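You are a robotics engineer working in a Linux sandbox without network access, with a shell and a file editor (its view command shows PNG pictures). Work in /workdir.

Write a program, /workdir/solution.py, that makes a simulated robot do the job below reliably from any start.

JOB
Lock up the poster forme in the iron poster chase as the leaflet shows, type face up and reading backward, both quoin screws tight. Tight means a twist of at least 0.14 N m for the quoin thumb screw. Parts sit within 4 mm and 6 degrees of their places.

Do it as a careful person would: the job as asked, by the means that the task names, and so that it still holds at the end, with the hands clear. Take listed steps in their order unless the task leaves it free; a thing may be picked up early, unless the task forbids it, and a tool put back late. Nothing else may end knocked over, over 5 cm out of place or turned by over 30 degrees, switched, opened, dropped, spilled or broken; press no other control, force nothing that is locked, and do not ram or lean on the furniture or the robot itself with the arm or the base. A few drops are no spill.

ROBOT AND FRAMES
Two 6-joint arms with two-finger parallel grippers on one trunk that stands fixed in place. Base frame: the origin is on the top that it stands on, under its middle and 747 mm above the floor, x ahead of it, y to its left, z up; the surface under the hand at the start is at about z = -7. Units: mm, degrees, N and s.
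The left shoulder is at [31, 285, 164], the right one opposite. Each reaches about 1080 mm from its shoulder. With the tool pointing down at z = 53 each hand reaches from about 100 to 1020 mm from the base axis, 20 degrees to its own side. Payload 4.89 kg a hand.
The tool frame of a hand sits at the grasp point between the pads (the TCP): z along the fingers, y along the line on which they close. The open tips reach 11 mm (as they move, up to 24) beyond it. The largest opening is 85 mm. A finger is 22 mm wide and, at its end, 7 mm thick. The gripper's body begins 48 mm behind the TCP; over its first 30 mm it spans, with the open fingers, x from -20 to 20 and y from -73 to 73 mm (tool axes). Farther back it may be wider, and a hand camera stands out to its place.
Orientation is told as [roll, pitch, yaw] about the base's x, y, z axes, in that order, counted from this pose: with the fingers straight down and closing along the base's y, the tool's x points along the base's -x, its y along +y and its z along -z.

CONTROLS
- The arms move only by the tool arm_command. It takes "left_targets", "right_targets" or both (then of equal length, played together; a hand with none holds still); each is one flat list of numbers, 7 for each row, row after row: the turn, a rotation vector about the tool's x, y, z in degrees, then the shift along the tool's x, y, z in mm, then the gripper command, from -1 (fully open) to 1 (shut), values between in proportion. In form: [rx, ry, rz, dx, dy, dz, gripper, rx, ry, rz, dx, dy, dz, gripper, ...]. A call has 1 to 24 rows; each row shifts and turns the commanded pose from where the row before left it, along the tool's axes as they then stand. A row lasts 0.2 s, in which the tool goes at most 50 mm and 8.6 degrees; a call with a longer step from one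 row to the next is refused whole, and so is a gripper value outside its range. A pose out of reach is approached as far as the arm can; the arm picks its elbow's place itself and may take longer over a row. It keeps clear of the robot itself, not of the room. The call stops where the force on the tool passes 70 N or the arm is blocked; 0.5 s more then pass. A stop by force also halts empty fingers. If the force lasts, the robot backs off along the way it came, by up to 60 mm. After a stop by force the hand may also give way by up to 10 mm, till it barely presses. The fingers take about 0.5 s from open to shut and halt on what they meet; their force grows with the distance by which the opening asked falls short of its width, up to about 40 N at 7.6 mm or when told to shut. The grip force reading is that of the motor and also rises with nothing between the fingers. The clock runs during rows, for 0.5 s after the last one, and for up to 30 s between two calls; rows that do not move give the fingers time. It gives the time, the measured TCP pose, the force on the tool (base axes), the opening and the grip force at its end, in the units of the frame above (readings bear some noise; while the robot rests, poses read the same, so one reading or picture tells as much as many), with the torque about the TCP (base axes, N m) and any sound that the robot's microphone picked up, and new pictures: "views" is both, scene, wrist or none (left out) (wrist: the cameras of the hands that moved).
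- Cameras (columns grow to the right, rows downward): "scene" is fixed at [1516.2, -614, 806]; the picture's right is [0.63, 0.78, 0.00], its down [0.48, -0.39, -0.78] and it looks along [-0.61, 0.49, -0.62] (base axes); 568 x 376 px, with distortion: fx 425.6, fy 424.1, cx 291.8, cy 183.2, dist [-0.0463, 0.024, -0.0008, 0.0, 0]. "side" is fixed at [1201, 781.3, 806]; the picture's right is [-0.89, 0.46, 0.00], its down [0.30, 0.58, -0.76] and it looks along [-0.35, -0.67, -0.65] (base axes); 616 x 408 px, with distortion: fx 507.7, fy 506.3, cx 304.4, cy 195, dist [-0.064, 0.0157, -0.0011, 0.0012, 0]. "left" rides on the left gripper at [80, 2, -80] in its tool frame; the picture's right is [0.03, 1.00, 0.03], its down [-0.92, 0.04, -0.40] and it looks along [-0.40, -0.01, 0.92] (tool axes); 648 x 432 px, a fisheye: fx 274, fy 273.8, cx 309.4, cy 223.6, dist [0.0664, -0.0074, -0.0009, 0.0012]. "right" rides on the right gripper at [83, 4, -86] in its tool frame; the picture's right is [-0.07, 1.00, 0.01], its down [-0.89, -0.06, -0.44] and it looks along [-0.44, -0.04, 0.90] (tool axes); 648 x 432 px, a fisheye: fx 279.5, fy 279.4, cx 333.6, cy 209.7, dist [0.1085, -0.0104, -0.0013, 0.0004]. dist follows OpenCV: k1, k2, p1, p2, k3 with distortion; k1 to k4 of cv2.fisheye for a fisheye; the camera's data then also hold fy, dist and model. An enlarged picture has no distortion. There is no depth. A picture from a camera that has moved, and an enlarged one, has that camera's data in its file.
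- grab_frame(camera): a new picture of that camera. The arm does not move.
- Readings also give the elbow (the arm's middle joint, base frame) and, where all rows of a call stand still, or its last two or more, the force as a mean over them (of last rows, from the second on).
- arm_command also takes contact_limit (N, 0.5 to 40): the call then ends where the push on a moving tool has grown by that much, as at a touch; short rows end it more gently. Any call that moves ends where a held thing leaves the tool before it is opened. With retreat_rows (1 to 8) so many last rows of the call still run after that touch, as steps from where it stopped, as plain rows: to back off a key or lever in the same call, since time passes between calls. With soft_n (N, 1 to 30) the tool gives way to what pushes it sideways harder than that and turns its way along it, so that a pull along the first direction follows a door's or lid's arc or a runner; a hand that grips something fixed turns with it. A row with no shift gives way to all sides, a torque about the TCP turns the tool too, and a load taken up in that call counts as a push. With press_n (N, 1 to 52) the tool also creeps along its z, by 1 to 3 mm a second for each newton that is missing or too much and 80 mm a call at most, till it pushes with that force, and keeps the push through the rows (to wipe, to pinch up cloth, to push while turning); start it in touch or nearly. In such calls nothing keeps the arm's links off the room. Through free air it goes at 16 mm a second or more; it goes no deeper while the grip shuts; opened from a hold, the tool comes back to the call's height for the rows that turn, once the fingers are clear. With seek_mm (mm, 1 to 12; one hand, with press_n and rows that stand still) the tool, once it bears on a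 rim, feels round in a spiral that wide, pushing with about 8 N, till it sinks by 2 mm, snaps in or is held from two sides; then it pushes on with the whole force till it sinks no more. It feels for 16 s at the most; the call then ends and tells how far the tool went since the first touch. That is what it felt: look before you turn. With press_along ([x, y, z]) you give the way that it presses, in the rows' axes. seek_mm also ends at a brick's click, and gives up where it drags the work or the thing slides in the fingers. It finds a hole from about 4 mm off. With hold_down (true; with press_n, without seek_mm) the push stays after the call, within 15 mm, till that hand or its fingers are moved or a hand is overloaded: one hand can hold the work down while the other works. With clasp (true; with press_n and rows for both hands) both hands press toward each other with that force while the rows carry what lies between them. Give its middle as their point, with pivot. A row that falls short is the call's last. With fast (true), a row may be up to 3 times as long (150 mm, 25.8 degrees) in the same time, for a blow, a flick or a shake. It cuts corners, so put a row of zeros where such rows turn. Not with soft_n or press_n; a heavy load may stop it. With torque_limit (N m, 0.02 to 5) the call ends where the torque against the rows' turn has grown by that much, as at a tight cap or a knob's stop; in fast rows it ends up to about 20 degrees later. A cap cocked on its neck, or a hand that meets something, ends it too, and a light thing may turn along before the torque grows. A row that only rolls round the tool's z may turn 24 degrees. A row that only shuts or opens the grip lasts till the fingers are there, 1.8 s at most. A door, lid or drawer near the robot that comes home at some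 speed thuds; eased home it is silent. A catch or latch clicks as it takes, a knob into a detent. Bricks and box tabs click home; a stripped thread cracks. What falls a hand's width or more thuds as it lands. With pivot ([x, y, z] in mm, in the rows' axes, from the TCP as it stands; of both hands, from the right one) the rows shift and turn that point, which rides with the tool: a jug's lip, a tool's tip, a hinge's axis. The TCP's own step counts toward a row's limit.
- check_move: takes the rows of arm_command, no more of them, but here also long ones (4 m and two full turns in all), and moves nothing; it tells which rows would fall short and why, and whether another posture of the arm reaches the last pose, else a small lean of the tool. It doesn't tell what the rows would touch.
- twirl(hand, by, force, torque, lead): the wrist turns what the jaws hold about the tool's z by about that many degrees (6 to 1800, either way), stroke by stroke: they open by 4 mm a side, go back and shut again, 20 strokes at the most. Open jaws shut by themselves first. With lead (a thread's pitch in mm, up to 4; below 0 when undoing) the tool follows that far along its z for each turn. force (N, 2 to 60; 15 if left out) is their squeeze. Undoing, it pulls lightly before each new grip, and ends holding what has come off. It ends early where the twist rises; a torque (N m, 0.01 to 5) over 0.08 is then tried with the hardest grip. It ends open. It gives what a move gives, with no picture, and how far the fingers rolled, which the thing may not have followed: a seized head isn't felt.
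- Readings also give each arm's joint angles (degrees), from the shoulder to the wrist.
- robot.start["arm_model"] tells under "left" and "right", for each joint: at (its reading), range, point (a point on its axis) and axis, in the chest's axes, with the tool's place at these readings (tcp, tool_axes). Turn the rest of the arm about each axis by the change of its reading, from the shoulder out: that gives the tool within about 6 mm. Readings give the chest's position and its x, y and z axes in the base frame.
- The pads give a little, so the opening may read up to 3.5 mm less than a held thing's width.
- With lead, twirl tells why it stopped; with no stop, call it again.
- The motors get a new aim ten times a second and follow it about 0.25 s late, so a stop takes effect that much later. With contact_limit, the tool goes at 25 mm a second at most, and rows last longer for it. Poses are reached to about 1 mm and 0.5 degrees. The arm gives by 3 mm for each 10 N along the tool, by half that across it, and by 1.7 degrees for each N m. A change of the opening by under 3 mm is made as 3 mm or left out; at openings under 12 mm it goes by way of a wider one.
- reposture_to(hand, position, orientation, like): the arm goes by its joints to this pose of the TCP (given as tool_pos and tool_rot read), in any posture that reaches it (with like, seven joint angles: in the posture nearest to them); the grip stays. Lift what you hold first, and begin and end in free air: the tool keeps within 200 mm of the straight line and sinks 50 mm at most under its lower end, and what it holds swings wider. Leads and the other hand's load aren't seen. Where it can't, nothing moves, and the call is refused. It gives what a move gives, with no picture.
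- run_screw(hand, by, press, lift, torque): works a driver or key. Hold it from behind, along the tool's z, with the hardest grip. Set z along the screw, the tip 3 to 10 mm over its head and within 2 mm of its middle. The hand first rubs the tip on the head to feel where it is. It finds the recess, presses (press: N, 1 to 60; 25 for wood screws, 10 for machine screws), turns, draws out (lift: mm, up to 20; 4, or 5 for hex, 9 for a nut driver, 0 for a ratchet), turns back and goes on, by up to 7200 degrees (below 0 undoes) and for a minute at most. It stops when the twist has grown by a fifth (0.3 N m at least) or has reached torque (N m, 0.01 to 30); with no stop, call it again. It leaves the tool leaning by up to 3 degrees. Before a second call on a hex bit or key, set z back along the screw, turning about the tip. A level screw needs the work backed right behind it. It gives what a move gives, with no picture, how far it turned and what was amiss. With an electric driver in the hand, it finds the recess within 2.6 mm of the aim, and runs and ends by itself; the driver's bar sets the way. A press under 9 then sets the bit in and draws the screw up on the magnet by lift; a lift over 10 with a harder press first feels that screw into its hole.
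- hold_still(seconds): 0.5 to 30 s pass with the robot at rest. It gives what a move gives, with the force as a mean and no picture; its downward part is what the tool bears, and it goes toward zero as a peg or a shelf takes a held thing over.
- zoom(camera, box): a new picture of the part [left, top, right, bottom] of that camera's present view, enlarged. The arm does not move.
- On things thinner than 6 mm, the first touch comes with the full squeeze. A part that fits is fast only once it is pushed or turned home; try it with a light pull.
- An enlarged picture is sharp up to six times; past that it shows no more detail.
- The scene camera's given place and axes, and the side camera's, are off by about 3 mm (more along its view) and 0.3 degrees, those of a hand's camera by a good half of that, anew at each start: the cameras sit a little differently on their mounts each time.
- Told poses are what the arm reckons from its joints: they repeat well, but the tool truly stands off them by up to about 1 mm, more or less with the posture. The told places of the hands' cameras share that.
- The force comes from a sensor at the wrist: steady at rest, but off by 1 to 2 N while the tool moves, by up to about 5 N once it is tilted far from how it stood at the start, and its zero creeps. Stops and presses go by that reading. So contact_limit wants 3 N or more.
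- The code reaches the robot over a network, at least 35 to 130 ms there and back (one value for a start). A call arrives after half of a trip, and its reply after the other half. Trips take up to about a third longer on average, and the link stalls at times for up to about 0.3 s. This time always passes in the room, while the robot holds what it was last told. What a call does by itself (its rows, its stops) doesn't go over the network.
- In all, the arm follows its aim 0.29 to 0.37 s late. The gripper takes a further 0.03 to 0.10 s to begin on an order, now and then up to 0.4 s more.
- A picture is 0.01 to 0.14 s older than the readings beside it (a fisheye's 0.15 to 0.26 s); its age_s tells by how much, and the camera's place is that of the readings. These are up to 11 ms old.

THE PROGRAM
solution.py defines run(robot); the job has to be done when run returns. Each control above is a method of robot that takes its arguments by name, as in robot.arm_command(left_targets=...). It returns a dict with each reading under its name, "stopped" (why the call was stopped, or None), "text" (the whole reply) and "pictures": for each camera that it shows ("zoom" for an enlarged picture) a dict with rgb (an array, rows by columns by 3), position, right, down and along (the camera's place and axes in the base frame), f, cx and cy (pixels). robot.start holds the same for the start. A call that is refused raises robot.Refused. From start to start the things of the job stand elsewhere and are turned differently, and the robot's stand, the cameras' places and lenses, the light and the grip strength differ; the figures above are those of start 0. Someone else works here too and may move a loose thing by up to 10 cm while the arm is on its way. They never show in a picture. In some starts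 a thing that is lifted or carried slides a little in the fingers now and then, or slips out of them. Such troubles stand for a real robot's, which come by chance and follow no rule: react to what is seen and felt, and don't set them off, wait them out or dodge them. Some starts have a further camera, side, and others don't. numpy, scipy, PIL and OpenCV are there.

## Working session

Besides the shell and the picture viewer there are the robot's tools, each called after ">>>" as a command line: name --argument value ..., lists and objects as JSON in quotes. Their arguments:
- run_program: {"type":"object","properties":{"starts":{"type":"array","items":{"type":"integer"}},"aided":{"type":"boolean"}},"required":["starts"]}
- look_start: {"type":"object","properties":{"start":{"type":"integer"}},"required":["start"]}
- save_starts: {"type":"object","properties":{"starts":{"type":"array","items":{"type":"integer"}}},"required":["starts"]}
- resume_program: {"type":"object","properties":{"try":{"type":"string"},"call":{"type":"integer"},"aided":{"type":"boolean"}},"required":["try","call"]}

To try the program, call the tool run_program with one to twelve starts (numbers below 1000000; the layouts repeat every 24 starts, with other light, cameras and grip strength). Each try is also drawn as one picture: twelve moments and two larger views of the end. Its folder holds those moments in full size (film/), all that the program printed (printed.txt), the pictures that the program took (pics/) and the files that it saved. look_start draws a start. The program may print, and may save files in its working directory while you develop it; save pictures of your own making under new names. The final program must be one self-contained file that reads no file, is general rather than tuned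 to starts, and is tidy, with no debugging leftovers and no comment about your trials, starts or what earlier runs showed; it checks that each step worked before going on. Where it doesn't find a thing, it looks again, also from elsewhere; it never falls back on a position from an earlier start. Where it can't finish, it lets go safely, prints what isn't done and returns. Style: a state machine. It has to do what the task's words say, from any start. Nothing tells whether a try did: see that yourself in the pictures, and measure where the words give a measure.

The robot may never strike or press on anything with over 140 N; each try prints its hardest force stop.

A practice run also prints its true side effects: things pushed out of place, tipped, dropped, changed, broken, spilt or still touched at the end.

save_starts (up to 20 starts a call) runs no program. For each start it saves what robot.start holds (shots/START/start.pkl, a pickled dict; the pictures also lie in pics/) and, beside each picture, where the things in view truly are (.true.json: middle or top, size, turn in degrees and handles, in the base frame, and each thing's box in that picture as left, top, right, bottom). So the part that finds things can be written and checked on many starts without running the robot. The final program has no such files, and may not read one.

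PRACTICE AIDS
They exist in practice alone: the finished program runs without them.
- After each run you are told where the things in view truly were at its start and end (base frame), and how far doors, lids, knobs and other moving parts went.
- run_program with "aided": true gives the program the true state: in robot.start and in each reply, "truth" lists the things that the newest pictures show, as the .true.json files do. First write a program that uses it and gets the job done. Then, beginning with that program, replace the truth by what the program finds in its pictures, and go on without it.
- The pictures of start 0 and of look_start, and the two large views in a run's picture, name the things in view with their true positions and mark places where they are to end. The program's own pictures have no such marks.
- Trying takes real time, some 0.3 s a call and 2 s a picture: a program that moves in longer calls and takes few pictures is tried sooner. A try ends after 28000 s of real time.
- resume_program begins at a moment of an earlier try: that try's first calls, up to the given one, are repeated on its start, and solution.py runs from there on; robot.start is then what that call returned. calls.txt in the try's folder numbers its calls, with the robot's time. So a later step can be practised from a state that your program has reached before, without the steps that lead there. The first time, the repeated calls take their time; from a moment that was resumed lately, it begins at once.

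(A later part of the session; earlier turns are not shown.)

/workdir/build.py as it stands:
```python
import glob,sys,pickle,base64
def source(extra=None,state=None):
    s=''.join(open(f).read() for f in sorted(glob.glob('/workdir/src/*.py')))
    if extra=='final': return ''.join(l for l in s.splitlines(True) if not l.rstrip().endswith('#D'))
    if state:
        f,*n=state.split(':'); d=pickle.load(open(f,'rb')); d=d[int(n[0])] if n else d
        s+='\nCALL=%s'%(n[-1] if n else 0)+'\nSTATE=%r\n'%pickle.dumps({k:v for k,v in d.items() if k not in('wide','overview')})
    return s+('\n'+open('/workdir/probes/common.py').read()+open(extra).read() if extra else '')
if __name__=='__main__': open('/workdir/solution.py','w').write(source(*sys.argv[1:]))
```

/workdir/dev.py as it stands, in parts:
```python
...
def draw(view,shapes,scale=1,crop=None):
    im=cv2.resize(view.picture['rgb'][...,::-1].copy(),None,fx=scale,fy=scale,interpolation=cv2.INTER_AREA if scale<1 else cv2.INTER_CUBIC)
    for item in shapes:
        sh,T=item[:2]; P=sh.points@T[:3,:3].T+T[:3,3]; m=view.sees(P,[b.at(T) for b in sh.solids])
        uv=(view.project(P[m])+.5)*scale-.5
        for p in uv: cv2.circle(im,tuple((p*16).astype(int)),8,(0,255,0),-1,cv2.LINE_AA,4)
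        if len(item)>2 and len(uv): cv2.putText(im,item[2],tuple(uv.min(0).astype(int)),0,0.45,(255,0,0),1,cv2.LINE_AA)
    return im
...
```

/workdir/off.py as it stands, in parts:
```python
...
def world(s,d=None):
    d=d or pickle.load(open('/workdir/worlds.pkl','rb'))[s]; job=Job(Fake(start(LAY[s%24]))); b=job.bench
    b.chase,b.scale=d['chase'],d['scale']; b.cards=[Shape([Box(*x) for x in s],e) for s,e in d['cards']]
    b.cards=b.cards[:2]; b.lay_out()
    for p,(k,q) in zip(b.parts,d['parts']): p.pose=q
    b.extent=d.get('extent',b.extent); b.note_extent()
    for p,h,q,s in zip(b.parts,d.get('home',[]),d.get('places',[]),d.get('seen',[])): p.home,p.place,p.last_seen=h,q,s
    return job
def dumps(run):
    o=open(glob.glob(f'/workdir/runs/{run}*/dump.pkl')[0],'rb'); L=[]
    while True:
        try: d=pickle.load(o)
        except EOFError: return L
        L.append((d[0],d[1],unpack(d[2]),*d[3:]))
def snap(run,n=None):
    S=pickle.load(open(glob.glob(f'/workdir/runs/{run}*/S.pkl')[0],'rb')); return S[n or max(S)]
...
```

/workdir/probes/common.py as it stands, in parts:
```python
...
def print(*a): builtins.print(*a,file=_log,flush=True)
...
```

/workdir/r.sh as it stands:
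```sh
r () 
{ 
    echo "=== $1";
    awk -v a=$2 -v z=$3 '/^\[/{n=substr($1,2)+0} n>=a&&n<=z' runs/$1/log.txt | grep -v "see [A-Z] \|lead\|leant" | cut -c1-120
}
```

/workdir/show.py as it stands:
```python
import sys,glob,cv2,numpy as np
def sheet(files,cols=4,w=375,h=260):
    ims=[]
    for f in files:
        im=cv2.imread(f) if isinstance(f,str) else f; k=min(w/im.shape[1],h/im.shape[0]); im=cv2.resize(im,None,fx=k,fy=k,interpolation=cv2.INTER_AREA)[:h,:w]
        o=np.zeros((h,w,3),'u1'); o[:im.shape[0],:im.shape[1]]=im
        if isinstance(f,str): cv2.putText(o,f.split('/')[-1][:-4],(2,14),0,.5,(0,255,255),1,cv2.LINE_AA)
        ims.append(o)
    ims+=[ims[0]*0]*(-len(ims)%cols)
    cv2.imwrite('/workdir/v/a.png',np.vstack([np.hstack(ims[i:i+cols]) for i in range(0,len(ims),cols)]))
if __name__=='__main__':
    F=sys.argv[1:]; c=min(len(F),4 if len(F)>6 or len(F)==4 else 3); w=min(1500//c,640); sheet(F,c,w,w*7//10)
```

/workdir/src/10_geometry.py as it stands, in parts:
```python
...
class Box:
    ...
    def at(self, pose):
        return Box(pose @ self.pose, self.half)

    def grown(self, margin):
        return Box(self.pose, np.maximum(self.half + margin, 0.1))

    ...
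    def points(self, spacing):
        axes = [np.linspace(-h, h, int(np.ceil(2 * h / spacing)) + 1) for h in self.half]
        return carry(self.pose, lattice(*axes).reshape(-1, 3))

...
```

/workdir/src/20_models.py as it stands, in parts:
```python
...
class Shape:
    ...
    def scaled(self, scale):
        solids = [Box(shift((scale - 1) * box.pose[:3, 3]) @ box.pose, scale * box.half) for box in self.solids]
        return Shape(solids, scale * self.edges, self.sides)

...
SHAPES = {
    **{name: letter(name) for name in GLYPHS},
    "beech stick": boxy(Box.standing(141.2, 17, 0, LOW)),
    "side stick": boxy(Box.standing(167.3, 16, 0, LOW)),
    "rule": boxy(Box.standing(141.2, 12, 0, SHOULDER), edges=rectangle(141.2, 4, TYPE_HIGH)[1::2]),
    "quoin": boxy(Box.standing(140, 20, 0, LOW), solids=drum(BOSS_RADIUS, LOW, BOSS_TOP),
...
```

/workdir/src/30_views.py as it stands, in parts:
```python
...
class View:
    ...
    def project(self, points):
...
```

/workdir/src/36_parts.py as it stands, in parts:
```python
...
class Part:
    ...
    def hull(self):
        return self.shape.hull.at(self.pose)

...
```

```bash
cd /workdir && cat dv.py off.py probes/common.py probes/full.py ed.py; ls runs/029_start125 runs/029_start125/pics | head -30
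```

```text
from off import *
import show
def dv(run,a,z,kinds=None,n=12,zoom=60,cols=6):
    b=world(int(run.split('start')[1]),snap(run)).bench; ims=[]
    for d in dumps(run):
        if not a<=d[1]<=z or kinds and d[3] not in kinds: continue
        sh=SHAPES[d[3]].scaled(b.scale); T=d[4]@d[5] if d[0]=='hold' else d[4]; v=d[2]
        uv=v.project(sh.hull.at(T).grown(zoom/3).points(1e3)); c=(uv.min(0)+uv.max(0))/2; h=np.ptp(uv,axis=0).max()/2; k=125/h
        im=draw(v,[(sh,T)],k); im=cv2.getRectSubPix(im,(250,250),tuple(map(float,c*k))); cv2.putText(im,f'{d[0]} {d[1]}',(2,14),0,.5,(0,255,255),1); ims.append(im)
    show.sheet(ims[:n],cols,250,250)
if __name__=='__main__': dv(sys.argv[1],int(sys.argv[2]),int(sys.argv[3]),sys.argv[4:])
from dev import *
import build,time,sys,os; exec(build.source())
SC=dict(zip(range(24),[1.035,1.046,1.026,0.985,1.053,0.961,0.968,0.946,0.961,0.922,1.063,0.972,1.026,0.998,0.993,0.979,0.956,1.058,0.937,0.979,0.972,0.922,0.946,1.015]))
def unpack(d):
    v=View({**d['picture'],'rgb':cv2.imdecode(d['picture']['rgb'],1)},[Box(*b) for b in d['screens']]); v.tool=d['tool']
    if 'pose' in d: v.pose=d['pose']
    return v
GS=[0,1,2,4,5,7,9,10,12,16,17,20,21]
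def gathered(s): return {k:[unpack(d) for d in L] for k,L in pickle.load(open(glob.glob(f'/workdir/runs/01[45]_start{s}/views.pkl')[0],'rb')).items()}
def f(x,n=2): return ' '.join(f'{v:.{n}f}' for v in np.ravel(x))
def corrected(s):
    G=gathered(s); T,k,H=pickle.load(open('/workdir/ch.pkl','rb'))[s]; d=start(s)
    M={h:inverse(G[h][0].tool)@G[h][0].told for h in H}
    for L in G.values():
        for v in L:
            if v.tool is not None:
                h=min(M,key=lambda h:np.abs(M[h]-inverse(v.tool)@v.told).sum()); v.arm=h
                v.pose=shift(-H[h][1])@v.tool@H[h][0]@inverse(v.tool)@v.told
    return G,T,k,T[2,3]-12*k
def kind_of(n): return n[-1].upper() if 'letter' in n else {'beech furniture stick':'beech stick','brass rule':'rule','red side stick':'side stick','steel quoin':'quoin','quoin thumb screw':'screw'}[n]
def tpose(t,top): return flat(*t['centre'][:2],top,t['yaw'])
def cards_of(s): return [Box(*b) for c in pickle.load(open('/workdir/cards.pkl','rb'))[s] for b in c if c[1][0][1,3]>-400 and c[1][0][0,3]<900]
class Fake:
    class Refused(Exception): pass
    def __init__(s,d): s.start=d
def world(s,d=None):
    d=d or pickle.load(open('/workdir/worlds.pkl','rb'))[s]; job=Job(Fake(start(LAY[s%24]))); b=job.bench
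    b.chase,b.scale=d['chase'],d['scale']; b.cards=[Shape([Box(*x) for x in s],e) for s,e in d['cards']]
    b.cards=b.cards[:2]; b.lay_out()
    for p,(k,q) in zip(b.parts,d['parts']): p.pose=q
    b.extent=d.get('extent',b.extent); b.note_extent()
    for p,h,q,s in zip(b.parts,d.get('home',[]),d.get('places',[]),d.get('seen',[])): p.home,p.place,p.last_seen=h,q,s
    return job
def dumps(run):
    o=open(glob.glob(f'/workdir/runs/{run}*/dump.pkl')[0],'rb'); L=[]
    while True:
        try: d=pickle.load(o)
        except EOFError: return L
        L.append((d[0],d[1],unpack(d[2]),*d[3:]))
def snap(run,n=None):
    S=pickle.load(open(glob.glob(f'/workdir/runs/{run}*/S.pkl')[0],'rb')); return S[n or max(S)]
def reachmap(job,arm,pts,tilts=(0,15,30,45,-25)):
    sp=job.rig.space(arm); sp.low=[]; ok=np.zeros(len(pts),bool); az=heading(pts-arm.linkage.shoulder)
    F=np.array([flat(*p,a) for p,a in zip(pts,az)])
    for t in tilts: ok|=sp.arm_room(arm.linkage.postures(F@bite(30,2.5,-t)),50)>6
    return ok
def plot(job,mark=(),extra=(),S=2.6,reach=True):
    b=job.bench; px=lambda P:np.int32((np.array(P)[...,[1,0]]-[-780,250 if b.chase[0,3]>600 else -100])/S); im=np.full((int(950/S),int(1560/S),3),255,'u1')
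    pts=lattice(np.arange(-100,1200,15.),np.arange(-780,780,15.),[b.top]).reshape(-1,3)
    for k,a in enumerate(job.rig.arms*reach):
        for p in px(pts[reachmap(job,a,pts)]): im[max(p[1]-3,0):max(p[1]+3,0),max(p[0]-3,0):p[0]+3,2*k]=215
    def box(x,c): cv2.polylines(im,[cv2.convexHull(px(x.points(1e4)))],True,c,1,cv2.LINE_AA)
    for x in b.fixtures()+b.tall(): box(x,(120,120,120))
    for p in b.lying():
        c=(0,0,255) if p in mark else (0,0,0); box(p.hull,c); cv2.putText(im,p.kind[:2] if len(p.kind)>1 else p.kind,tuple(px(p.middle)+[-4,4]),0,.35,c,1)
    for x,c in extra: box(x,c)
    return im
import pickle,time
def pack(v): return dict(picture={**v.picture,'rgb':cv2.imencode('.png',v.picture['rgb'])[1]},tool=v.tool,pose=v.pose,screens=[(b.pose,b.half) for b in v.screens])
def f(x,n=1): return ' '.join(f'{v:.{n}f}' for v in np.ravel(x))
def snapshot(job):
    b=job.bench
    return dict(chase=b.chase,scale=b.scale,cards=[([(x.pose,x.half) for x in c.solids],c.edges) for c in b.cards],parts=[(p.kind,p.pose) for p in b.parts],arms=[(a.correction,a.offset) for a in job.rig.arms],home=[p.home for p in b.parts],extent=b.extent,places=[p.place for p in b.parts],seen=[p.last_seen for p in b.parts])
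def restore(job,d):
    b=job.bench; b.chase,b.scale=d['chase'],d['scale']; b.cards=[Shape([Box(*x) for x in s],e) for s,e in d['cards']]
    b.cards=b.cards[:2]; b.lay_out()
    for p,(k,q) in zip(b.parts,d['parts']): p.pose=q
    b.extent=d.get('extent',b.extent); b.note_extent()
    for p,h,q,s in zip(b.parts,d.get('home',[]),d.get('places',[]),d.get('seen',[])): p.home,p.place,p.last_seen=h,q,s
    for a,(c,o) in zip(job.rig.arms,d['arms']): a.correction,a.offset=c,o
import builtins,traceback
_log=open('log.txt','w') if __name__!='solution' else None
def print(*a): builtins.print(*a,file=_log,flush=True)
say=builtins.print
def run(robot):
    try: main(robot)
    except Exception as e:
        print(traceback.format_exc()); say('EXC',repr(e)[:150])
if 'STATE' in globals():
    _init=Job.__init__
    def _resumed(self,robot):
        pics={}
        for c in ('scene','left','right'): pics.update(robot.grab_frame(camera=c)['pictures'])
        robot.start={**robot.hold_still(seconds=0.5),'pictures':pics}; _init(self,robot); _n[0]=CALL+4
    Job.__init__=_resumed
_S={}; _n=[0]
def note(job,state):
    if job.bench.parts: _S[_n[0]]=snapshot(job); pickle.dump(_S,open('S.pkl','wb'))
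    if state.name not in('CHOOSE','DELIVER','FETCH'): print(f'[{_n[0]}]',state.name,job.part and job.part.kind,'t',job.rig.arms[0].readings['t'])
_call=Arm.call
def _counted(self,control,**a):
    _n[0]+=1; r=_call(self,control,**a)
    x=' '.join(l for l in r['text'].split('\n') if not l.startswith(('left_','right_','chest','t:','left j','right j','hardest','stops so')))
    if 'leant' in x or r['stopped'] and 'contact' not in r['stopped'] and 'as was asked' not in r['stopped']: print('  !!',_n[0],x[:200])
    if control not in('zoom','grab_frame'): builtins.print(_n[0],self.name,control,f(self.pose[:3,3]),'P',f(self.posture,0),'F',f(self.force),'o',self.opening,x,file=_log2,flush=True)
    return r
_log2=open('calls2.txt','w') if _log else None
def dump(tag,view,part,*rest):
    with open('dump.pkl','ab') as o: pickle.dump((tag,_n[0],{**pack(view),'picture':{**view.picture,'rgb':cv2.imencode('.jpg',view.picture['rgb'],[1,97,cv2.IMWRITE_JPEG_SAMPLING_FACTOR,cv2.IMWRITE_JPEG_SAMPLING_FACTOR_444])[1]}},part.kind,*rest),o)
Arm.call=_counted
def main(robot):
    job=Job(robot)
    if 'STATE' in globals(): restore(job,pickle.loads(STATE)); job.run(State.CHOOSE)
    else: job.run()
import glob
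def sub(a,b,f=None):
    F=[g for g in ([f] if f else glob.glob('/workdir/src/*.py')) if a in open(g).read()]
    assert len(F)==1 and open(F[0]).read().count(a)==1,(a,F)
    s=open(F[0]).read(); open(F[0],'w').write(s.replace(a,b))
def cut(a,z,b):
    F=[g for g in glob.glob('/workdir/src/*.py') if a in open(g).read()]
    assert len(F)==1 and open(F[0]).read().count(a)==1,(a,F)
    s=open(F[0]).read(); i=s.index(a); j=s.index(z,i+1) if z else len(s); open(F[0],'w').write(s[:i]+b+s[j:])
runs/029_start125:
S.pkl
calls.txt
calls2.txt
dump.pkl
film
film.png
log.txt
pics
printed.txt
solution.py

runs/029_start125/pics:
000_left.json
000_left.png
000_right.json
000_right.png
000_scene.json
000_scene.png
000_side.json
000_side.png
003_scene.json
003_scene.png
004_side.json
004_side.png
006_right.json
006_right.png
008_left.json
008_left.png
013_zoom.json
```

```bash
cd /workdir && export OMP_NUM_THREADS=1 OPENBLAS_NUM_THREADS=1; cat show.py; cat > t.py <<'E'
from off import *
import show
ims=[]
for run,ns in (('029_start125',(786,795,830)),('029_start134',(700,712,768)),('029_start143',(820,900,930))):
    b=world(int(run.split('start')[1]),snap(run)).bench
    D=[d for d in dumps(run) if d[3]=='side stick' and d[0]=='see']
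    print([d[1] for d in D])
    for n in ns:
        d=min(D,key=lambda d:abs(d[1]-n))
        sh=SHAPES[d[3]].scaled(b.scale); T=d[4]; v=d[2]
        uv=v.project(sh.hull.at(T).grown(30).points(1e3)); c=(uv.min(0)+uv.max(0))/2; h=np.ptp(uv,axis=0).max()/2; k=220/h
        im=draw(v,[],k); im=cv2.getRectSubPix(im,(440,440),tuple(map(float,c*k))); cv2.putText(im,f'{run} {d[1]}',(2,14),0,.5,(0,255,255),1); ims.append(im)
show.sheet(ims,3,440,440)
E
python t.py
```

```text
import sys,glob,cv2,numpy as np
def sheet(files,cols=4,w=375,h=260):
    ims=[]
    for f in files:
        im=cv2.imread(f) if isinstance(f,str) else f; k=min(w/im.shape[1],h/im.shape[0]); im=cv2.resize(im,None,fx=k,fy=k,interpolation=cv2.INTER_AREA)[:h,:w]
        o=np.zeros((h,w,3),'u1'); o[:im.shape[0],:im.shape[1]]=im
        if isinstance(f,str): cv2.putText(o,f.split('/')[-1][:-4],(2,14),0,.5,(0,255,255),1,cv2.LINE_AA)
        ims.append(o)
    ims+=[ims[0]*0]*(-len(ims)%cols)
    cv2.imwrite('/workdir/v/a.png',np.vstack([np.hstack(ims[i:i+cols]) for i in range(0,len(ims),cols)]))
if __name__=='__main__':
    F=sys.argv[1:]; c=min(len(F),4 if len(F)>6 or len(F)==4 else 3); w=min(1500//c,640); sheet(F,c,w,w*7//10)
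[95, 748, 768, 788, 794, 828, 838, 849, 860, 872, 884, 896, 906, 918, 930, 942, 952]
[363, 383, 688, 706, 712, 735, 768, 778, 789, 799, 811, 822, 834, 846, 858, 869, 880, 890]
[63, 394, 408, 430, 529, 545, 717, 760, 834, 854, 871, 881, 891, 901, 911, 919]
```

View /workdir/v/a.png

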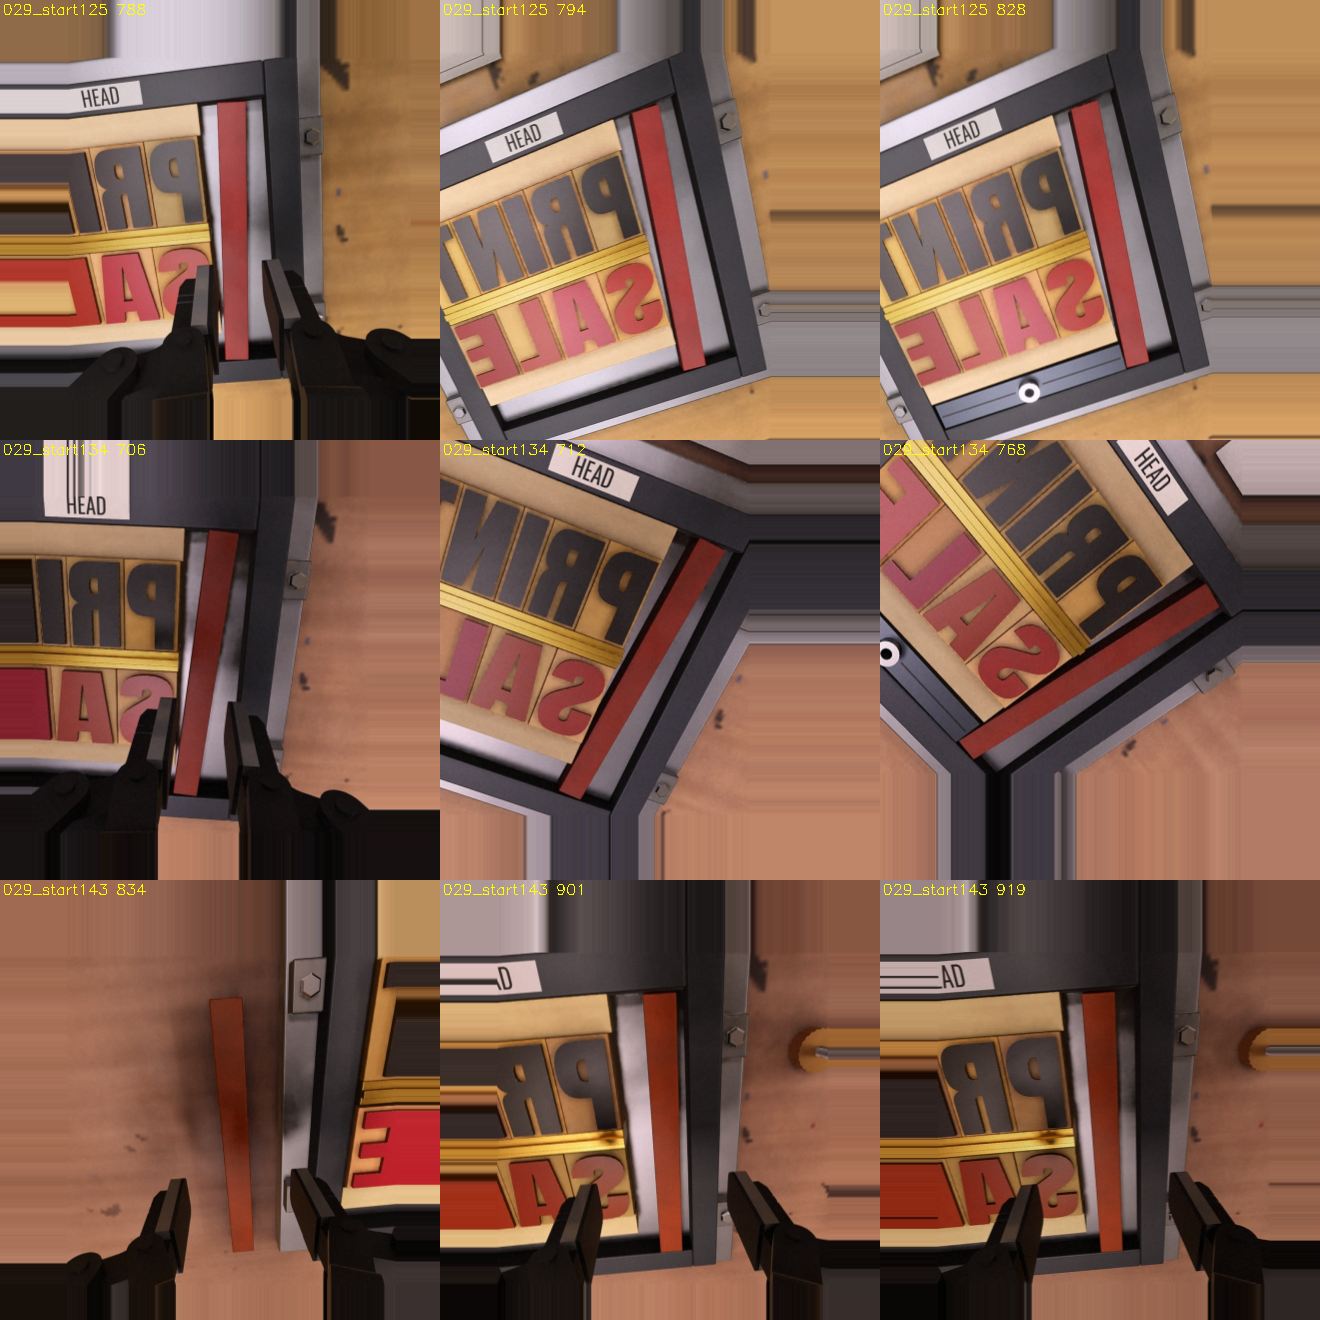

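```bash
cd /workdir && source r.sh; r 029_start143 690 925; grep -n "^\(78[0-8]\) " runs/029_start125/calls2.txt | cut -c1-170;  grep -n "^\(69[6-9]\|70[0-5]\) " runs/029_start134/calls2.txt | cut -c1-170; grep -h -A1 -B3 "see side stick" runs/029_*/log.txt | grep -A1 "hold" | grep "see side"
```

```text
=== 029_start143
[694] RAKE beech stick t 1203.0
  quoin left 17 0 stage
  see quoin 0.86 moved -0.1 -0.5 -0.1 at -89.6 -118.5
  grip 20.3 20.5 81.7 err -0.2 -0.1 0.3 F 0.6 0.5 -1.0 lean 0
  hold -0.2 0.2 -0.4 r -0.6 -0.9 0.1 0.88 0.80 0.82
  hold 0.4 0.1 -0.8 r 0.4 0.5 -0.2 0.93 0.85 0.85
  lowered 1.2 off -0.0 -0.7 1.2 F 0.8 0.8 -0.2
[714] RAKE beech stick t 1253.9
  side stick left -338 0 rake
  see side stick 0.84 moved 0.2 0.1 0.0 at -25.8 -173.7
  grip 16.2 16.4 72.5 err 0.9 -0.5 -0.3 F 0.8 0.6 -2.9 lean 0
  hold 0.6 -1.1 -0.4 r 0.1 -0.2 0.2 0.95 0.85 0.73 0.52 0.45
[724] RAKE None t 1289.4
  hold 0.3 -0.2 -0.1 r 0.0 -0.0 -0.1 0.97 0.89 0.89 0.55 0.66
  see screw 0.76 moved 0.6 0.2 -0.0 at 171.1 -35.1
  swept screw left side stick 67 96 err 0.6 0.3 0.6 to 865 189 -162
[737] SEARCH screw t 1313.0
  see quoin 0.94 moved 0.5 -0.1 -0.1 at -104.4 -310.7
  see screw 0.88 moved 0.1 0.2 0.0 at 91.0 48.8
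  found 863 174 13 -167 0.00
[746] RAKE None t 1333.7
  hold -0.5 0.4 0.5 r -0.0 0.1 -0.1 0.95 0.84 0.87 0.51 0.80
  lowered 0.4 off 0.2 -0.0 0.4 F 2.0 0.4 -3.5
[756] PLAN beech stick t 1353.9
  side stick right 18 0 stage
  see side stick 0.84 moved 0.4 0.1 0.1 at -0.5 60.4
  grip 16.2 16.4 62.6 err -0.2 0.3 0.5 F 0.3 0.3 0.6 lean 0
  hold 0.2 0.4 -0.2 r 0.1 -0.1 -0.1 0.85 0.80 0.76
  hold -0.0 -0.2 -0.1 r -0.0 0.3 0.1 0.89 0.81 0.81
  lowered 0.1 off 0.4 0.4 0.1 F 0.0 -0.1 0.5
[777] PLAN beech stick t 1385.5
  beech stick left 559 62 stage
  see beech stick 0.85 moved -0.6 1.6 0.0 at 280.7 -101.2
  grip 17.2 17.1 66.7 err 0.6 -0.2 -0.6 F 1.4 -0.5 -0.3 lean 0
  hold -0.1 0.1 0.1 r -0.1 0.8 0.2 0.71 0.64 0.64 -0.05 0.38
  hold -0.2 -0.0 0.2 r 0.0 0.3 -0.3 0.71 0.65 0.65 -0.05 0.51
  lowered 0.7 off -1.2 -1.0 0.7 F 0.9 1.4 0.5
[798] PLAN beech stick t 1418.7
  beech stick left 67 9 in
  see beech stick 0.86 moved -0.5 -0.1 -0.3 at 225.7 -49.7
  grip 17.2 17.1 67.1 err -0.7 0.2 0.4 F 0.8 0.7 -2.0 lean 0
  hold -0.2 0.9 0.1 r -0.2 -0.1 0.2 0.89 0.54 0.54
  hold 0.2 0.0 -0.2 r 0.0 0.2 0.0 0.88 0.80 0.80
  see beech stick 0.73 moved 0.1 -0.4 1.0 at 3.5 -2.7
[821] PUSH beech stick t 1443.1
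  pushed True open 0 5.7 5.8 F 0.9 1.7 -1.6
  see beech stick 0.79 moved 0.4 0.1 -0.5 at 0.1 -3.1
[830] PLAN side stick t 1457.4
  side stick right 13 0 in
  see side stick 0.82 moved 0.2 -0.1 0.0 at -26.6 216.3
  grip 16.2 16.1 74.8 err 0.7 0.0 0.1 F 0.2 0.4 0.7 lean 0
  hold -0.3 0.1 -0.0 r -0.0 0.3 0.0 0.90 0.82 0.82
  hold 0.1 -0.0 0.1 r 0.0 0.1 -0.1 0.88 0.80 0.80
  see side stick 0.22 moved -2.6 -4.5 -1.1 at 1.5 -2.1
Setback: the side stick is not where it was.
[854] RECOVER side stick t 1488.8
[854] SEARCH side stick t 1488.8
  see screw 0.85 moved 0.1 -0.0 0.0 at 91.0 48.7
  found 768 41 12 176 1.00
[860] PUSH side stick t 1498.2
  dragged -0.0 -6.7 -0.0 F 0.4 0.9 -0.1
  see side stick 0.83 moved 0.7 3.1 -0.0 at -0.6 -19.1
[871] PUSH side stick t 1523.1
  dragged 0.6 -6.2 -0.2 F 0.2 0.8 0.0
  see side stick 0.83 moved 0.3 3.1 0.0 at -0.8 -19.0
[881] PUSH side stick t 1539.4
  dragged -0.9 -6.3 -0.2 F 0.5 0.6 0.0
  see side stick 0.82 moved 0.0 3.2 -0.0 at -0.6 -18.9
[891] PUSH side stick t 1555.1
  dragged -0.4 -5.6 -0.1 F 0.0 0.5 0.0
  see side stick 0.93 moved 0.4 -0.1 0.1 at -1.0 -15.6
[901] PUSH side stick t 1571.4
  dragged -0.9 -6.3 -0.1 F 0.5 0.6 -0.6
  see side stick 0.92 moved 0.2 1.3 0.2 at -1.1 -13.7
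[911] PUSH side stick t 1587.0
  dragged -0.1 -6.7 -0.1 F 0.1 0.7 -0.1
  see side stick 0.92 moved -0.2 -0.8 0.2 at -1.0 -9.6
[919] PUSH side stick t 1601.7
[919] PLAN side stick t 1601.7
Setback: no hand can take the side stick.
[919] RECOVER side stick t 1601.7
[919] PUSH side stick t 1601.7
[919] PLAN side stick t 1601.7
Setback: no hand can take the side stick.
[919] RECOVER side stick t 1601.7
[919] PUSH side stick t 1601.7
[919] PLAN side stick t 1601.7
Setback: no hand can take the side stick.
[919] RECOVER side stick t 1601.7
[919] PUSH side stick t 1601.7
[919] PLAN side stick t 1601.7
Setback: no hand can take the side stick.
[919] RECOVER side stick t 1601.7
[919] PUSH side stick t 1601.7
[919] PLAN side stick t 1601.7
Setback: no hand can take the side stick.
[919] RECOVER side stick t 1601.7
[919] PUSH side stick t 1601.7
[919] PLAN side stick t 1601.7
Setback: no hand can take the side stick.
[919] RECOVER side stick t 1601.7
[919] PUSH side stick t 1601.7
[919] PLAN side stick t 1601.7
Setback: no hand can take the side stick.
[919] RECOVER side stick t 1601.7
[919] PUSH side stick t 1601.7
[919] PLAN side stick t 1601.7
Setback: no hand can take the side stick.
[919] RECOVER side stick t 1601.7
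[919] PUSH side stick t 1601.7
[919] PLAN side stick t 1601.7
Setback: no hand can take the side stick.
[919] RECOVER side stick t 1601.7
[919] PUSH side stick t 1601.7
[919] PLAN side stick t 1601.7
Setback: no hand can take the side stick.
[919] RECOVER side stick t 1601.7
[919] PUSH side stick t 1601.7
[919] PLAN side stick t 1601.7
Setback: no hand can take the side stick.
[919] RECOVER side stick t 1601.7
[919] PUSH side stick t 1601.7
[919] PLAN side stick t 1601.7
Setback: no hand can take the side stick.
[919] LEAVE side stick t 1601.7
Not done: the side stick is not in its place; the quoin is not in its place; the quoin is not in its place; the screw is
650:781 left arm_command 785.1 88.7 84.8 P 14 721 85 -9 2 -14 F -0.1 -0.1 -1.1 o 15.2 
651:782 left arm_command 785.6 89.3 85.3 P 14 721 85 -8 2 -14 F 0.4 0.3 -0.7 o 15.2 
652:783 left arm_command 784.1 89.1 84.8 P 14 720 85 -9 2 -13 F -0.6 0.6 -0.9 o 15.2 
653:784 left arm_command 784.5 89.2 58.8 P 14 721 59 -9 2 -13 F 0.0 0.4 -0.7 o 15.2 
654:785 left arm_command 784.6 89.2 58.9 P 14 721 59 -9 2 -13 F -0.1 0.0 0.3 o 20.1 
655:786 left arm_command 784.5 88.8 98.2 P 14 721 98 -9 2 -13 F -0.5 0.3 -0.3 o 20.1 
656:787 left arm_command 784.6 88.8 98.2 P 14 721 98 -9 2 -13 F -0.6 0.4 -0.7 o 20.1 
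582:696 right arm_command 756.2 12.4 80.5 P 21 743 80 -9 4 23 F 0.5 -0.5 -1.8 o 16.1 
583:697 right arm_command 755.8 12.5 80.5 P 21 742 80 -8 4 23 F 0.2 -0.4 -1.9 o 16.1 
584:699 right arm_command 757.2 12.2 81.3 P 21 743 81 -8 4 23 F -0.1 0.0 -1.7 o 16.1 
585:700 right arm_command 756.5 12.8 81.1 P 21 742 81 -8 3 23 F -0.1 -0.8 -2.0 o 16.1 
586:701 right arm_command 756.0 12.2 81.0 P 21 742 81 -8 4 23 F -0.4 -0.3 -1.6 o 16.1 
587:702 right arm_command 757.4 12.5 55.7 P 21 743 56 -8 4 23 F -0.1 -0.6 -1.7 o 16.1 
588:703 right arm_command 757.4 12.5 55.6 P 21 743 56 -8 4 23 F -0.1 -0.4 -1.8 o 21.1 
589:704 right arm_command 757.5 11.6 95.1 P 21 743 95 -8 4 23 F 0.1 -0.7 -1.9 o 21.1 
590:705 right arm_command 757.4 11.8 95.4 P 21 743 95 -8 4 23 F 0.0 -0.7 -1.6 o 21.1 
  see side stick 0.53 moved -0.8 -3.9 0.5 at 1.4 -1.5
  see side stick 0.73 moved -0.9 -4.3 -0.0 at 0.6 -1.7
  see side stick 0.22 moved 1.0 -3.0 -1.1 at -1.3 -2.0
  see side stick 0.86 moved 0.6 3.2 0.6 at -0.3 -8.7
  see side stick 0.79 moved -0.1 -0.4 -0.1 at -252.0 -71.3
  see side stick 0.93 moved 0.0 -0.0 -0.1 at -216.8 -53.6
  see side stick 0.88 moved 0.4 -0.0 -0.2 at -260.3 -155.3
  see side stick 0.86 moved -1.9 0.0 0.1 at 1.7 -5.2
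  see side stick 0.49 moved 0.8 -3.7 -0.5 at -1.6 -1.9
  see side stick 0.81 moved -2.4 -0.6 -3.7 at 1.2 -5.5
  see side stick 0.89 moved -0.3 0.7 1.3 at -0.1 -6.4
  see side stick 0.22 moved -2.6 -4.5 -1.1 at 1.5 -2.1
```

```bash
cd /workdir && cat src/40_kinematics.py; grep -h -A1 -B3 "see side stick" runs/02[567]_*/log.txt | grep -A1 "hold" | grep "see side" | awk '{ if ($(NF-1)^2<400 && $NF^2<900) print }'; echo; grep -h -A1 -B3 "see beech stick" runs/02[5679]_*/log.txt | grep -A1 "hold" | grep "see beech" | awk '{ if ($(NF-1)^2<400 && $NF^2<900) print }'
```

```text
# ----------------------------------------------------------------------------
# The arms' geometry. A posture is [swing of the arm, reach of its wrist,
# height of the TCP, outward tilt, sideways lean and roll of the tool].
# ----------------------------------------------------------------------------
DOWN = turn(Y * 180)
WIDE = 85.2
FINGER_WIDTH, FINGER_THICKNESS, TIP_THICKNESS, TIP_LENGTH = 22.0, 12.5, 7.0, 4.5
UPPER_ARM, FOREARM, WRIST_ASIDE, WRIST_AHEAD, TOOL_LENGTH = 425.0, 392.0, 134.0, 100.0, 242.0
FOREARM_RADII = [41] * 19 + [57, 57, 57, 52, 46]
LIMITS = np.array([[-80, 60, -30, -50, -55, -170], [80, 815, 650, 70, 55, 170]])
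EFFORT = np.array([12.0, 1.0, 1.0, 5.0, 5.0, 2.0])
PARKED = np.array([-2.0, 250.0, 420.0, 0.0, 0.0, 0.0])
TRUNK = Box.standing(130, 130, 0, 700)
BASES = [Box.standing(200, 200, -15, 100).at(shift([60, y, 0])) for y in (-420, 420)]


def tip_reach(opening):
    """How far the finger tips stand beyond the TCP."""
    return 57.15 * np.sqrt(1 - (opening / 114.3 - 0.1028) ** 2) - 32.85


def fingers(opening):
    """The ends of both fingers as boxes in the tool's frame."""
    tip, x = tip_reach(opening), FINGER_WIDTH / 2
    return [Box.between([-x, side * opening / 2, tip - top], [x, side * (opening / 2 + thickness), tip - bottom])
            for side in (-1, 1)
            for thickness, bottom, top in ((TIP_THICKNESS, 0, TIP_LENGTH), (FINGER_THICKNESS, TIP_LENGTH, 38))]


def hand_balls(opening):
    """The gripper above its fingers, with its camera, as rows of centre and radius in the tool's frame."""
    knuckle = opening / 2 + 18
    return np.array([[0, -knuckle, -38, 20], [0, knuckle, -38, 20], [0, -52, -66, 23], [0, 52, -66, 23],
                     [0, 0, -88, 42], [0, 0, -125, 45], [0, 0, -165, 45], [0, 0, -205, 42],
                     [84, 2, -100, 30], [50, 0, -125, 25], [-48, 0, -85, 28]], float)


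def awkwardness(postures):
    """A far roll counts a little; an outward swing counts more, for it turns the shoulder toward other work."""
    return np.abs(postures[:, 5]) / 30 + 2 * np.maximum(-6 - postures[:, 0], 0)


def gaps(balls, others):
    """For each set of balls, its least distance from the other balls."""
    apart = cdist(balls[..., :3].reshape(-1, 3), others[:, :3]) - others[:, 3]
    return (apart.min(1).reshape(balls.shape[:2]) - balls[..., 3]).min(1)


class Linkage:
    """Relates the postures of one arm, its tool's poses and the room that it takes up."""

    def __init__(self, side):
        self.inward = np.array([1, -side, 1])
        self.shoulder = np.array([60.0, 420.0 * side, 164.0])

    def axes(self, swing):
        cos, sin = np.cos(swing)[:, None], np.sin(swing)[:, None]
        return (cos * X + sin * Y) * self.inward, (cos * Y - sin * X) * self.inward

    def postures(self, poses):
        poses = np.reshape(poses, (-1, 4, 4))
        tool_x, tool_z = poses[:, :3, 0], poses[:, :3, 2]
        wrist = poses[:, :3, 3] - TOOL_LENGTH * tool_z - self.shoulder
        swing = np.radians(heading(wrist * self.inward)) - np.arcsin(np.minimum(WRIST_ASIDE / norm(wrist[:, :2]), 1))
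        out, aside = self.axes(swing)
        tilt = np.arctan2((tool_z * out).sum(1), -tool_z[:, 2])
        lean = np.arcsin(np.clip((tool_z * aside).sum(1), -1, 1))
        back = -np.cos(tilt)[:, None] * out - np.sin(tilt)[:, None] * Z
        roll = np.arctan2((np.cross(tool_z, back) * tool_x).sum(1), (back * tool_x).sum(1))
        reach = (wrist * out).sum(1) - WRIST_AHEAD * np.cos(tilt)
        return np.column_stack([np.degrees(swing), reach, poses[:, 2, 3], *np.degrees([tilt, lean, roll])])

    def joints(self, postures):
        """The tool's poses, and for each the first wrist joint and the arm's two level axes."""
        postures = np.reshape(postures, (-1, 6))
        out, aside = self.axes(np.radians(postures[:, 0]))
        tilt, lean, roll = np.radians(postures[:, 3:]).T[..., None]
        ahead = np.cos(tilt) * out + np.sin(tilt) * Z
        tool_z = np.cos(lean) * (np.sin(tilt) * out - np.cos(tilt) * Z) + np.sin(lean) * aside
        tool_x = -np.cos(roll) * ahead - np.sin(roll) * np.cross(tool_z, ahead)
        onward = WRIST_ASIDE * aside + WRIST_AHEAD * ahead + TOOL_LENGTH * tool_z
        wrist = self.shoulder + postures[:, 1:2] * out
        wrist[:, 2] = postures[:, 2] - onward[:, 2]
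        poses = np.tile(np.eye(4), (len(postures), 1, 1))
        poses[:, :3] = np.stack([tool_x, np.cross(tool_z, tool_x), tool_z, wrist + onward], -1)
        return poses, wrist, out, aside

    def poses(self, postures):
        return self.joints(postures)[0]

    def allows(self, postures):
        span = norm(self.joints(postures)[1] - self.shoulder)
        return ((postures > LIMITS[0]) & (postures < LIMITS[1])).all(1) & (span > 150) & (span < 811)

    def body(self, postures):
        """For each posture, the balls that fill the arm's upper and its lower half."""
        poses, wrist, out, aside = self.joints(postures)
        span = norm(wrist - self.shoulder)
        rise = np.arcsin((wrist[:, 2] - self.shoulder[2]) / span)
        rise += np.arccos(np.clip((span ** 2 + UPPER_ARM ** 2 - FOREARM ** 2) / (2 * span * UPPER_ARM), -1, 1))
        elbow = self.shoulder + UPPER_ARM * (np.cos(rise)[:, None] * out + np.sin(rise)[:, None] * Z)
        shoulder = np.broadcast_to(self.shoulder, wrist.shape)

        def rod(start, end, radius, count):
            return np.insert(np.linspace(start, end, count, axis=1), 3, radius, -1)

        upper = [rod(shoulder - 120 * Z, shoulder, 65, 3), rod(shoulder + 70 * aside, shoulder + 155 * aside, 60, 3),
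                 rod(shoulder + 138 * aside, elbow + 138 * aside, 54, 12),
                 rod(elbow + 25 * aside, elbow + 147 * aside, 56, 6)]
        second, third = wrist + WRIST_ASIDE * aside, poses[:, :3, 3] - TOOL_LENGTH * poses[:, :3, 2]
        lower = [rod(elbow + 7 * aside, wrist + 7 * aside, FOREARM_RADII, 24), rod(wrist - 20 * aside, second, 43, 6),
                 rod(1.3 * second - 0.3 * third, third, 45, 5)]
        return np.hstack(upper), np.hstack(lower)


def placed_balls(poses, balls):
    centres = balls[:, :3] @ poses[:, :3, :3].transpose(0, 2, 1) + poses[:, None, :3, 3]
    return np.dstack([centres, np.broadcast_to(balls[:, 3], centres.shape[:2])])


@dataclass
class Space:
    """What one arm has to keep clear of: tall boxes, low boxes, the bench's top and the other arm."""
    linkage: Linkage
    tall: list
    low: list
    floor: float
    other: np.ndarray

    def arm_room(self, postures, opening=WIDE):
        """The least clearance of the arm and the gripper's body in each posture."""
        postures = np.reshape(postures, (-1, 6))
        possible, room = self.linkage.allows(postures), np.full(len(postures), -1e3)
        if possible.any():
            upper, lower = self.linkage.body(postures[possible])
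            hand = placed_balls(self.linkage.poses(postures[possible]), hand_balls(opening))
            whole = np.hstack([upper[:, 8:], lower, hand])
            own = norm(hand[:, :, None, :3] - upper[:, None, :16, :3]) - hand[:, :, None, 3] - upper[:, None, :16, 3]
            rooms = [own.min((1, 2)) - 8, gaps(whole[:, ::2], self.other) - 30,
                     (hand[..., 2] - hand[..., 3]).min(1) - self.floor]
            rooms += [(box.distance(whole[..., :3]) - whole[..., 3]).min(1) for box in self.tall]
            rooms += [(box.distance(hand[..., :3]) - hand[..., 3]).min(1) + 4 for box in self.low]
            room[possible] = np.min(rooms, 0)
        return room

    def tip_room(self, poses, boxes, spacing=11):
        """The least clearance, in each pose of the tool, of boxes that ride with it."""
        poses = np.reshape(poses, (-1, 4, 4))
        local = np.vstack([box.points(spacing) for box in boxes])
        points = placed_balls(poses, np.insert(local, 3, 0, 1))[..., :3]
        room = np.minimum(points[..., 2].min(1) - self.floor, 30)
        for box in (*self.tall, *self.low):
            near = box.distance(poses[:, :3, 3]) < norm(local).max() + 30
            if near.any():
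                room[near] = np.minimum(room[near], box.distance(points[near]).min(1))
        return room

    def own_room(self, postures, boxes):
        """The least clearance, in each posture, of boxes that ride with the tool from the arm's upper half."""
        balls = np.insert(np.vstack([box.points(25) for box in boxes]), 3, 0, 1)
        points, upper = placed_balls(self.linkage.poses(postures), balls), self.linkage.body(postures)[0]
        return (norm(points[:, :, None, :3] - upper[:, None, :12, :3]) - upper[:, None, :12, 3]).min((1, 2)) - 10

    def route(self, start, goal, opening, load, effort):
        """Postures that lead from one posture to another with room to spare, or None."""
        def room(postures):
            tips = self.tip_room(self.linkage.poses(postures), [*fingers(opening), *load])
            own = self.own_room(postures, load or fingers(opening)[::2])
            return np.column_stack([self.arm_room(postures, opening), tips, own])

        def leg(one, other):
            return np.linspace(one, other, int(norm((other - one) * EFFORT) / 12) + 2)

        wanted = np.minimum(room(np.array([start, goal])).min(0) - 1.5 * effort, np.array([18, 10, 20]) / effort ** 0.5)
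        stops = [start, goal]
        for end, roll, (pull, lift) in itertools.product(
                (start, goal), (start[5], goal[5]), ((0, 0), (6, 25), (30, 70), (-70, 40), (90, 180), (190, 330))):
            stops.append([*(end[:5] + [0, -pull, lift, 0, 0]), roll])
        chance = np.random.default_rng()
        for spread in np.linspace(0.2, 1.5, 30 * effort):
            stop = start + chance.random() * (goal - start) + spread * chance.normal(size=6) * [12, 110, 0, 6, 0, 30]
            stops.append(stop + [0, 0, spread * 250 * chance.random(), 0, 0, 0])
        for end, spread in itertools.product((start, goal), np.linspace(20, 130, 70 * (effort - 1))):
            stops.append(end + spread * (chance.normal(size=6) / EFFORT + [0, 0, 0.7, 0, 0, 0]))
        stops = np.array(stops)
        stops = stops[(room(stops) >= wanted).all(1)]
        costs, checked = (cdist(stops * EFFORT, stops * EFFORT) + 40) ** effort, set()
        for _ in range(300 * effort):
            before = dijkstra(costs, indices=0, return_predecessors=True)[1]
            if before[1] < 0:
                break
            chain = [(before[1], 1)]
            while chain[0][0]:
                chain.insert(0, (before[chain[0][0]], chain[0][0]))
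            for one, other in chain:
                if (one, other) not in checked and (room(leg(stops[one], stops[other])) < wanted).any():
                    costs[one, other] = costs[other, one] = np.inf
                    break
                checked.add((one, other))
            else:
                return np.vstack([leg(stops[one], stops[other]) for one, other in chain])
        return None


  see side stick 0.86 moved -0.1 -0.3 0.0 at -0.0 -2.8
  see side stick 0.83 moved 2.7 0.9 0.2 at -0.1 -5.6
  see side stick 0.89 moved 0.6 0.7 -1.3 at -0.4 -3.0
  see side stick 0.82 moved 0.8 0.6 0.6 at -0.4 -2.1
  see side stick 0.82 moved 0.2 1.2 -0.8 at 0.2 -3.4
  see side stick 0.87 moved -0.2 -1.6 -0.5 at 0.1 -1.5
  see side stick 0.43 moved -0.8 -1.6 0.4 at 0.8 -1.2
  see side stick 0.88 moved 0.8 0.8 -0.7 at -0.9 -2.9
  see side stick 0.88 moved 0.2 0.1 0.0 at -0.3 -3.4
  see side stick 0.43 moved 1.1 -1.9 0.1 at -1.4 -0.7
  see side stick 0.82 moved -1.0 2.7 -0.1 at 1.3 -5.3
  see side stick 0.84 moved -1.1 -0.1 0.0 at 1.2 -2.5
  see side stick 0.78 moved 0.2 -1.3 0.8 at -0.3 -0.9
  see side stick 0.45 moved -1.0 -0.7 0.3 at 0.8 -1.9
  see side stick 0.14 moved -0.2 -1.0 -0.7 at 0.2 -1.7

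  see beech stick 0.83 moved 0.6 0.4 0.2 at 2.1 -2.8
  see beech stick 0.76 moved -0.2 1.1 -0.3 at 1.0 -2.0
  see beech stick 0.87 moved -0.1 1.0 -0.0 at 1.4 -2.1
  see beech stick 0.80 moved 3.5 1.1 2.1 at 2.4 -5.9
  see beech stick 0.79 moved -0.6 -0.3 0.7 at 0.8 -1.2
  see beech stick 0.81 moved 1.9 3.0 1.3 at 3.6 -3.2
  see beech stick 0.78 moved 1.0 -0.0 -0.4 at 0.7 -3.8
  see beech stick 0.82 moved 1.0 -0.1 0.1 at 0.8 -3.0
  see beech stick 0.84 moved 0.5 0.0 0.3 at 2.0 -2.8
  see beech stick 0.84 moved 2.4 1.3 2.0 at 1.6 -4.6
  see beech stick 0.80 moved 0.1 -1.4 0.0 at -0.5 -2.8
  see beech stick 0.45 moved -2.9 0.6 0.4 at 1.8 0.5
  see beech stick 0.76 moved 1.4 1.3 0.4 at 2.4 -3.9
  see beech stick 0.50 moved -2.6 -0.6 0.2 at 0.2 -0.4
  see beech stick 0.81 moved 2.8 -0.1 0.3 at 1.7 -5.8
  see beech stick 0.83 moved 0.1 -0.1 0.1 at 1.1 -2.5
  see beech stick 0.88 moved 1.5 1.0 1.2 at 5.1 -4.1
  see beech stick 0.79 moved -0.1 -0.9 0.2 at 2.2 -3.0
  see beech stick 0.80 moved 0.2 0.3 0.2 at 4.3 -2.9
  see beech stick 0.86 moved -1.6 -1.0 -0.1 at 2.2 -2.1
  see beech stick 0.85 moved -0.3 -0.1 0.1 at 2.7 -2.9
  see beech stick 0.67 moved -0.1 0.2 0.0 at 3.6 -3.0
  see beech stick 0.83 moved 2.0 0.5 -0.8 at 3.9 -5.0
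  see beech stick 0.88 moved 2.1 -0.7 -2.1 at 3.0 -5.9
  see beech stick 0.73 moved 0.1 -0.4 1.0 at 3.5 -2.7
```

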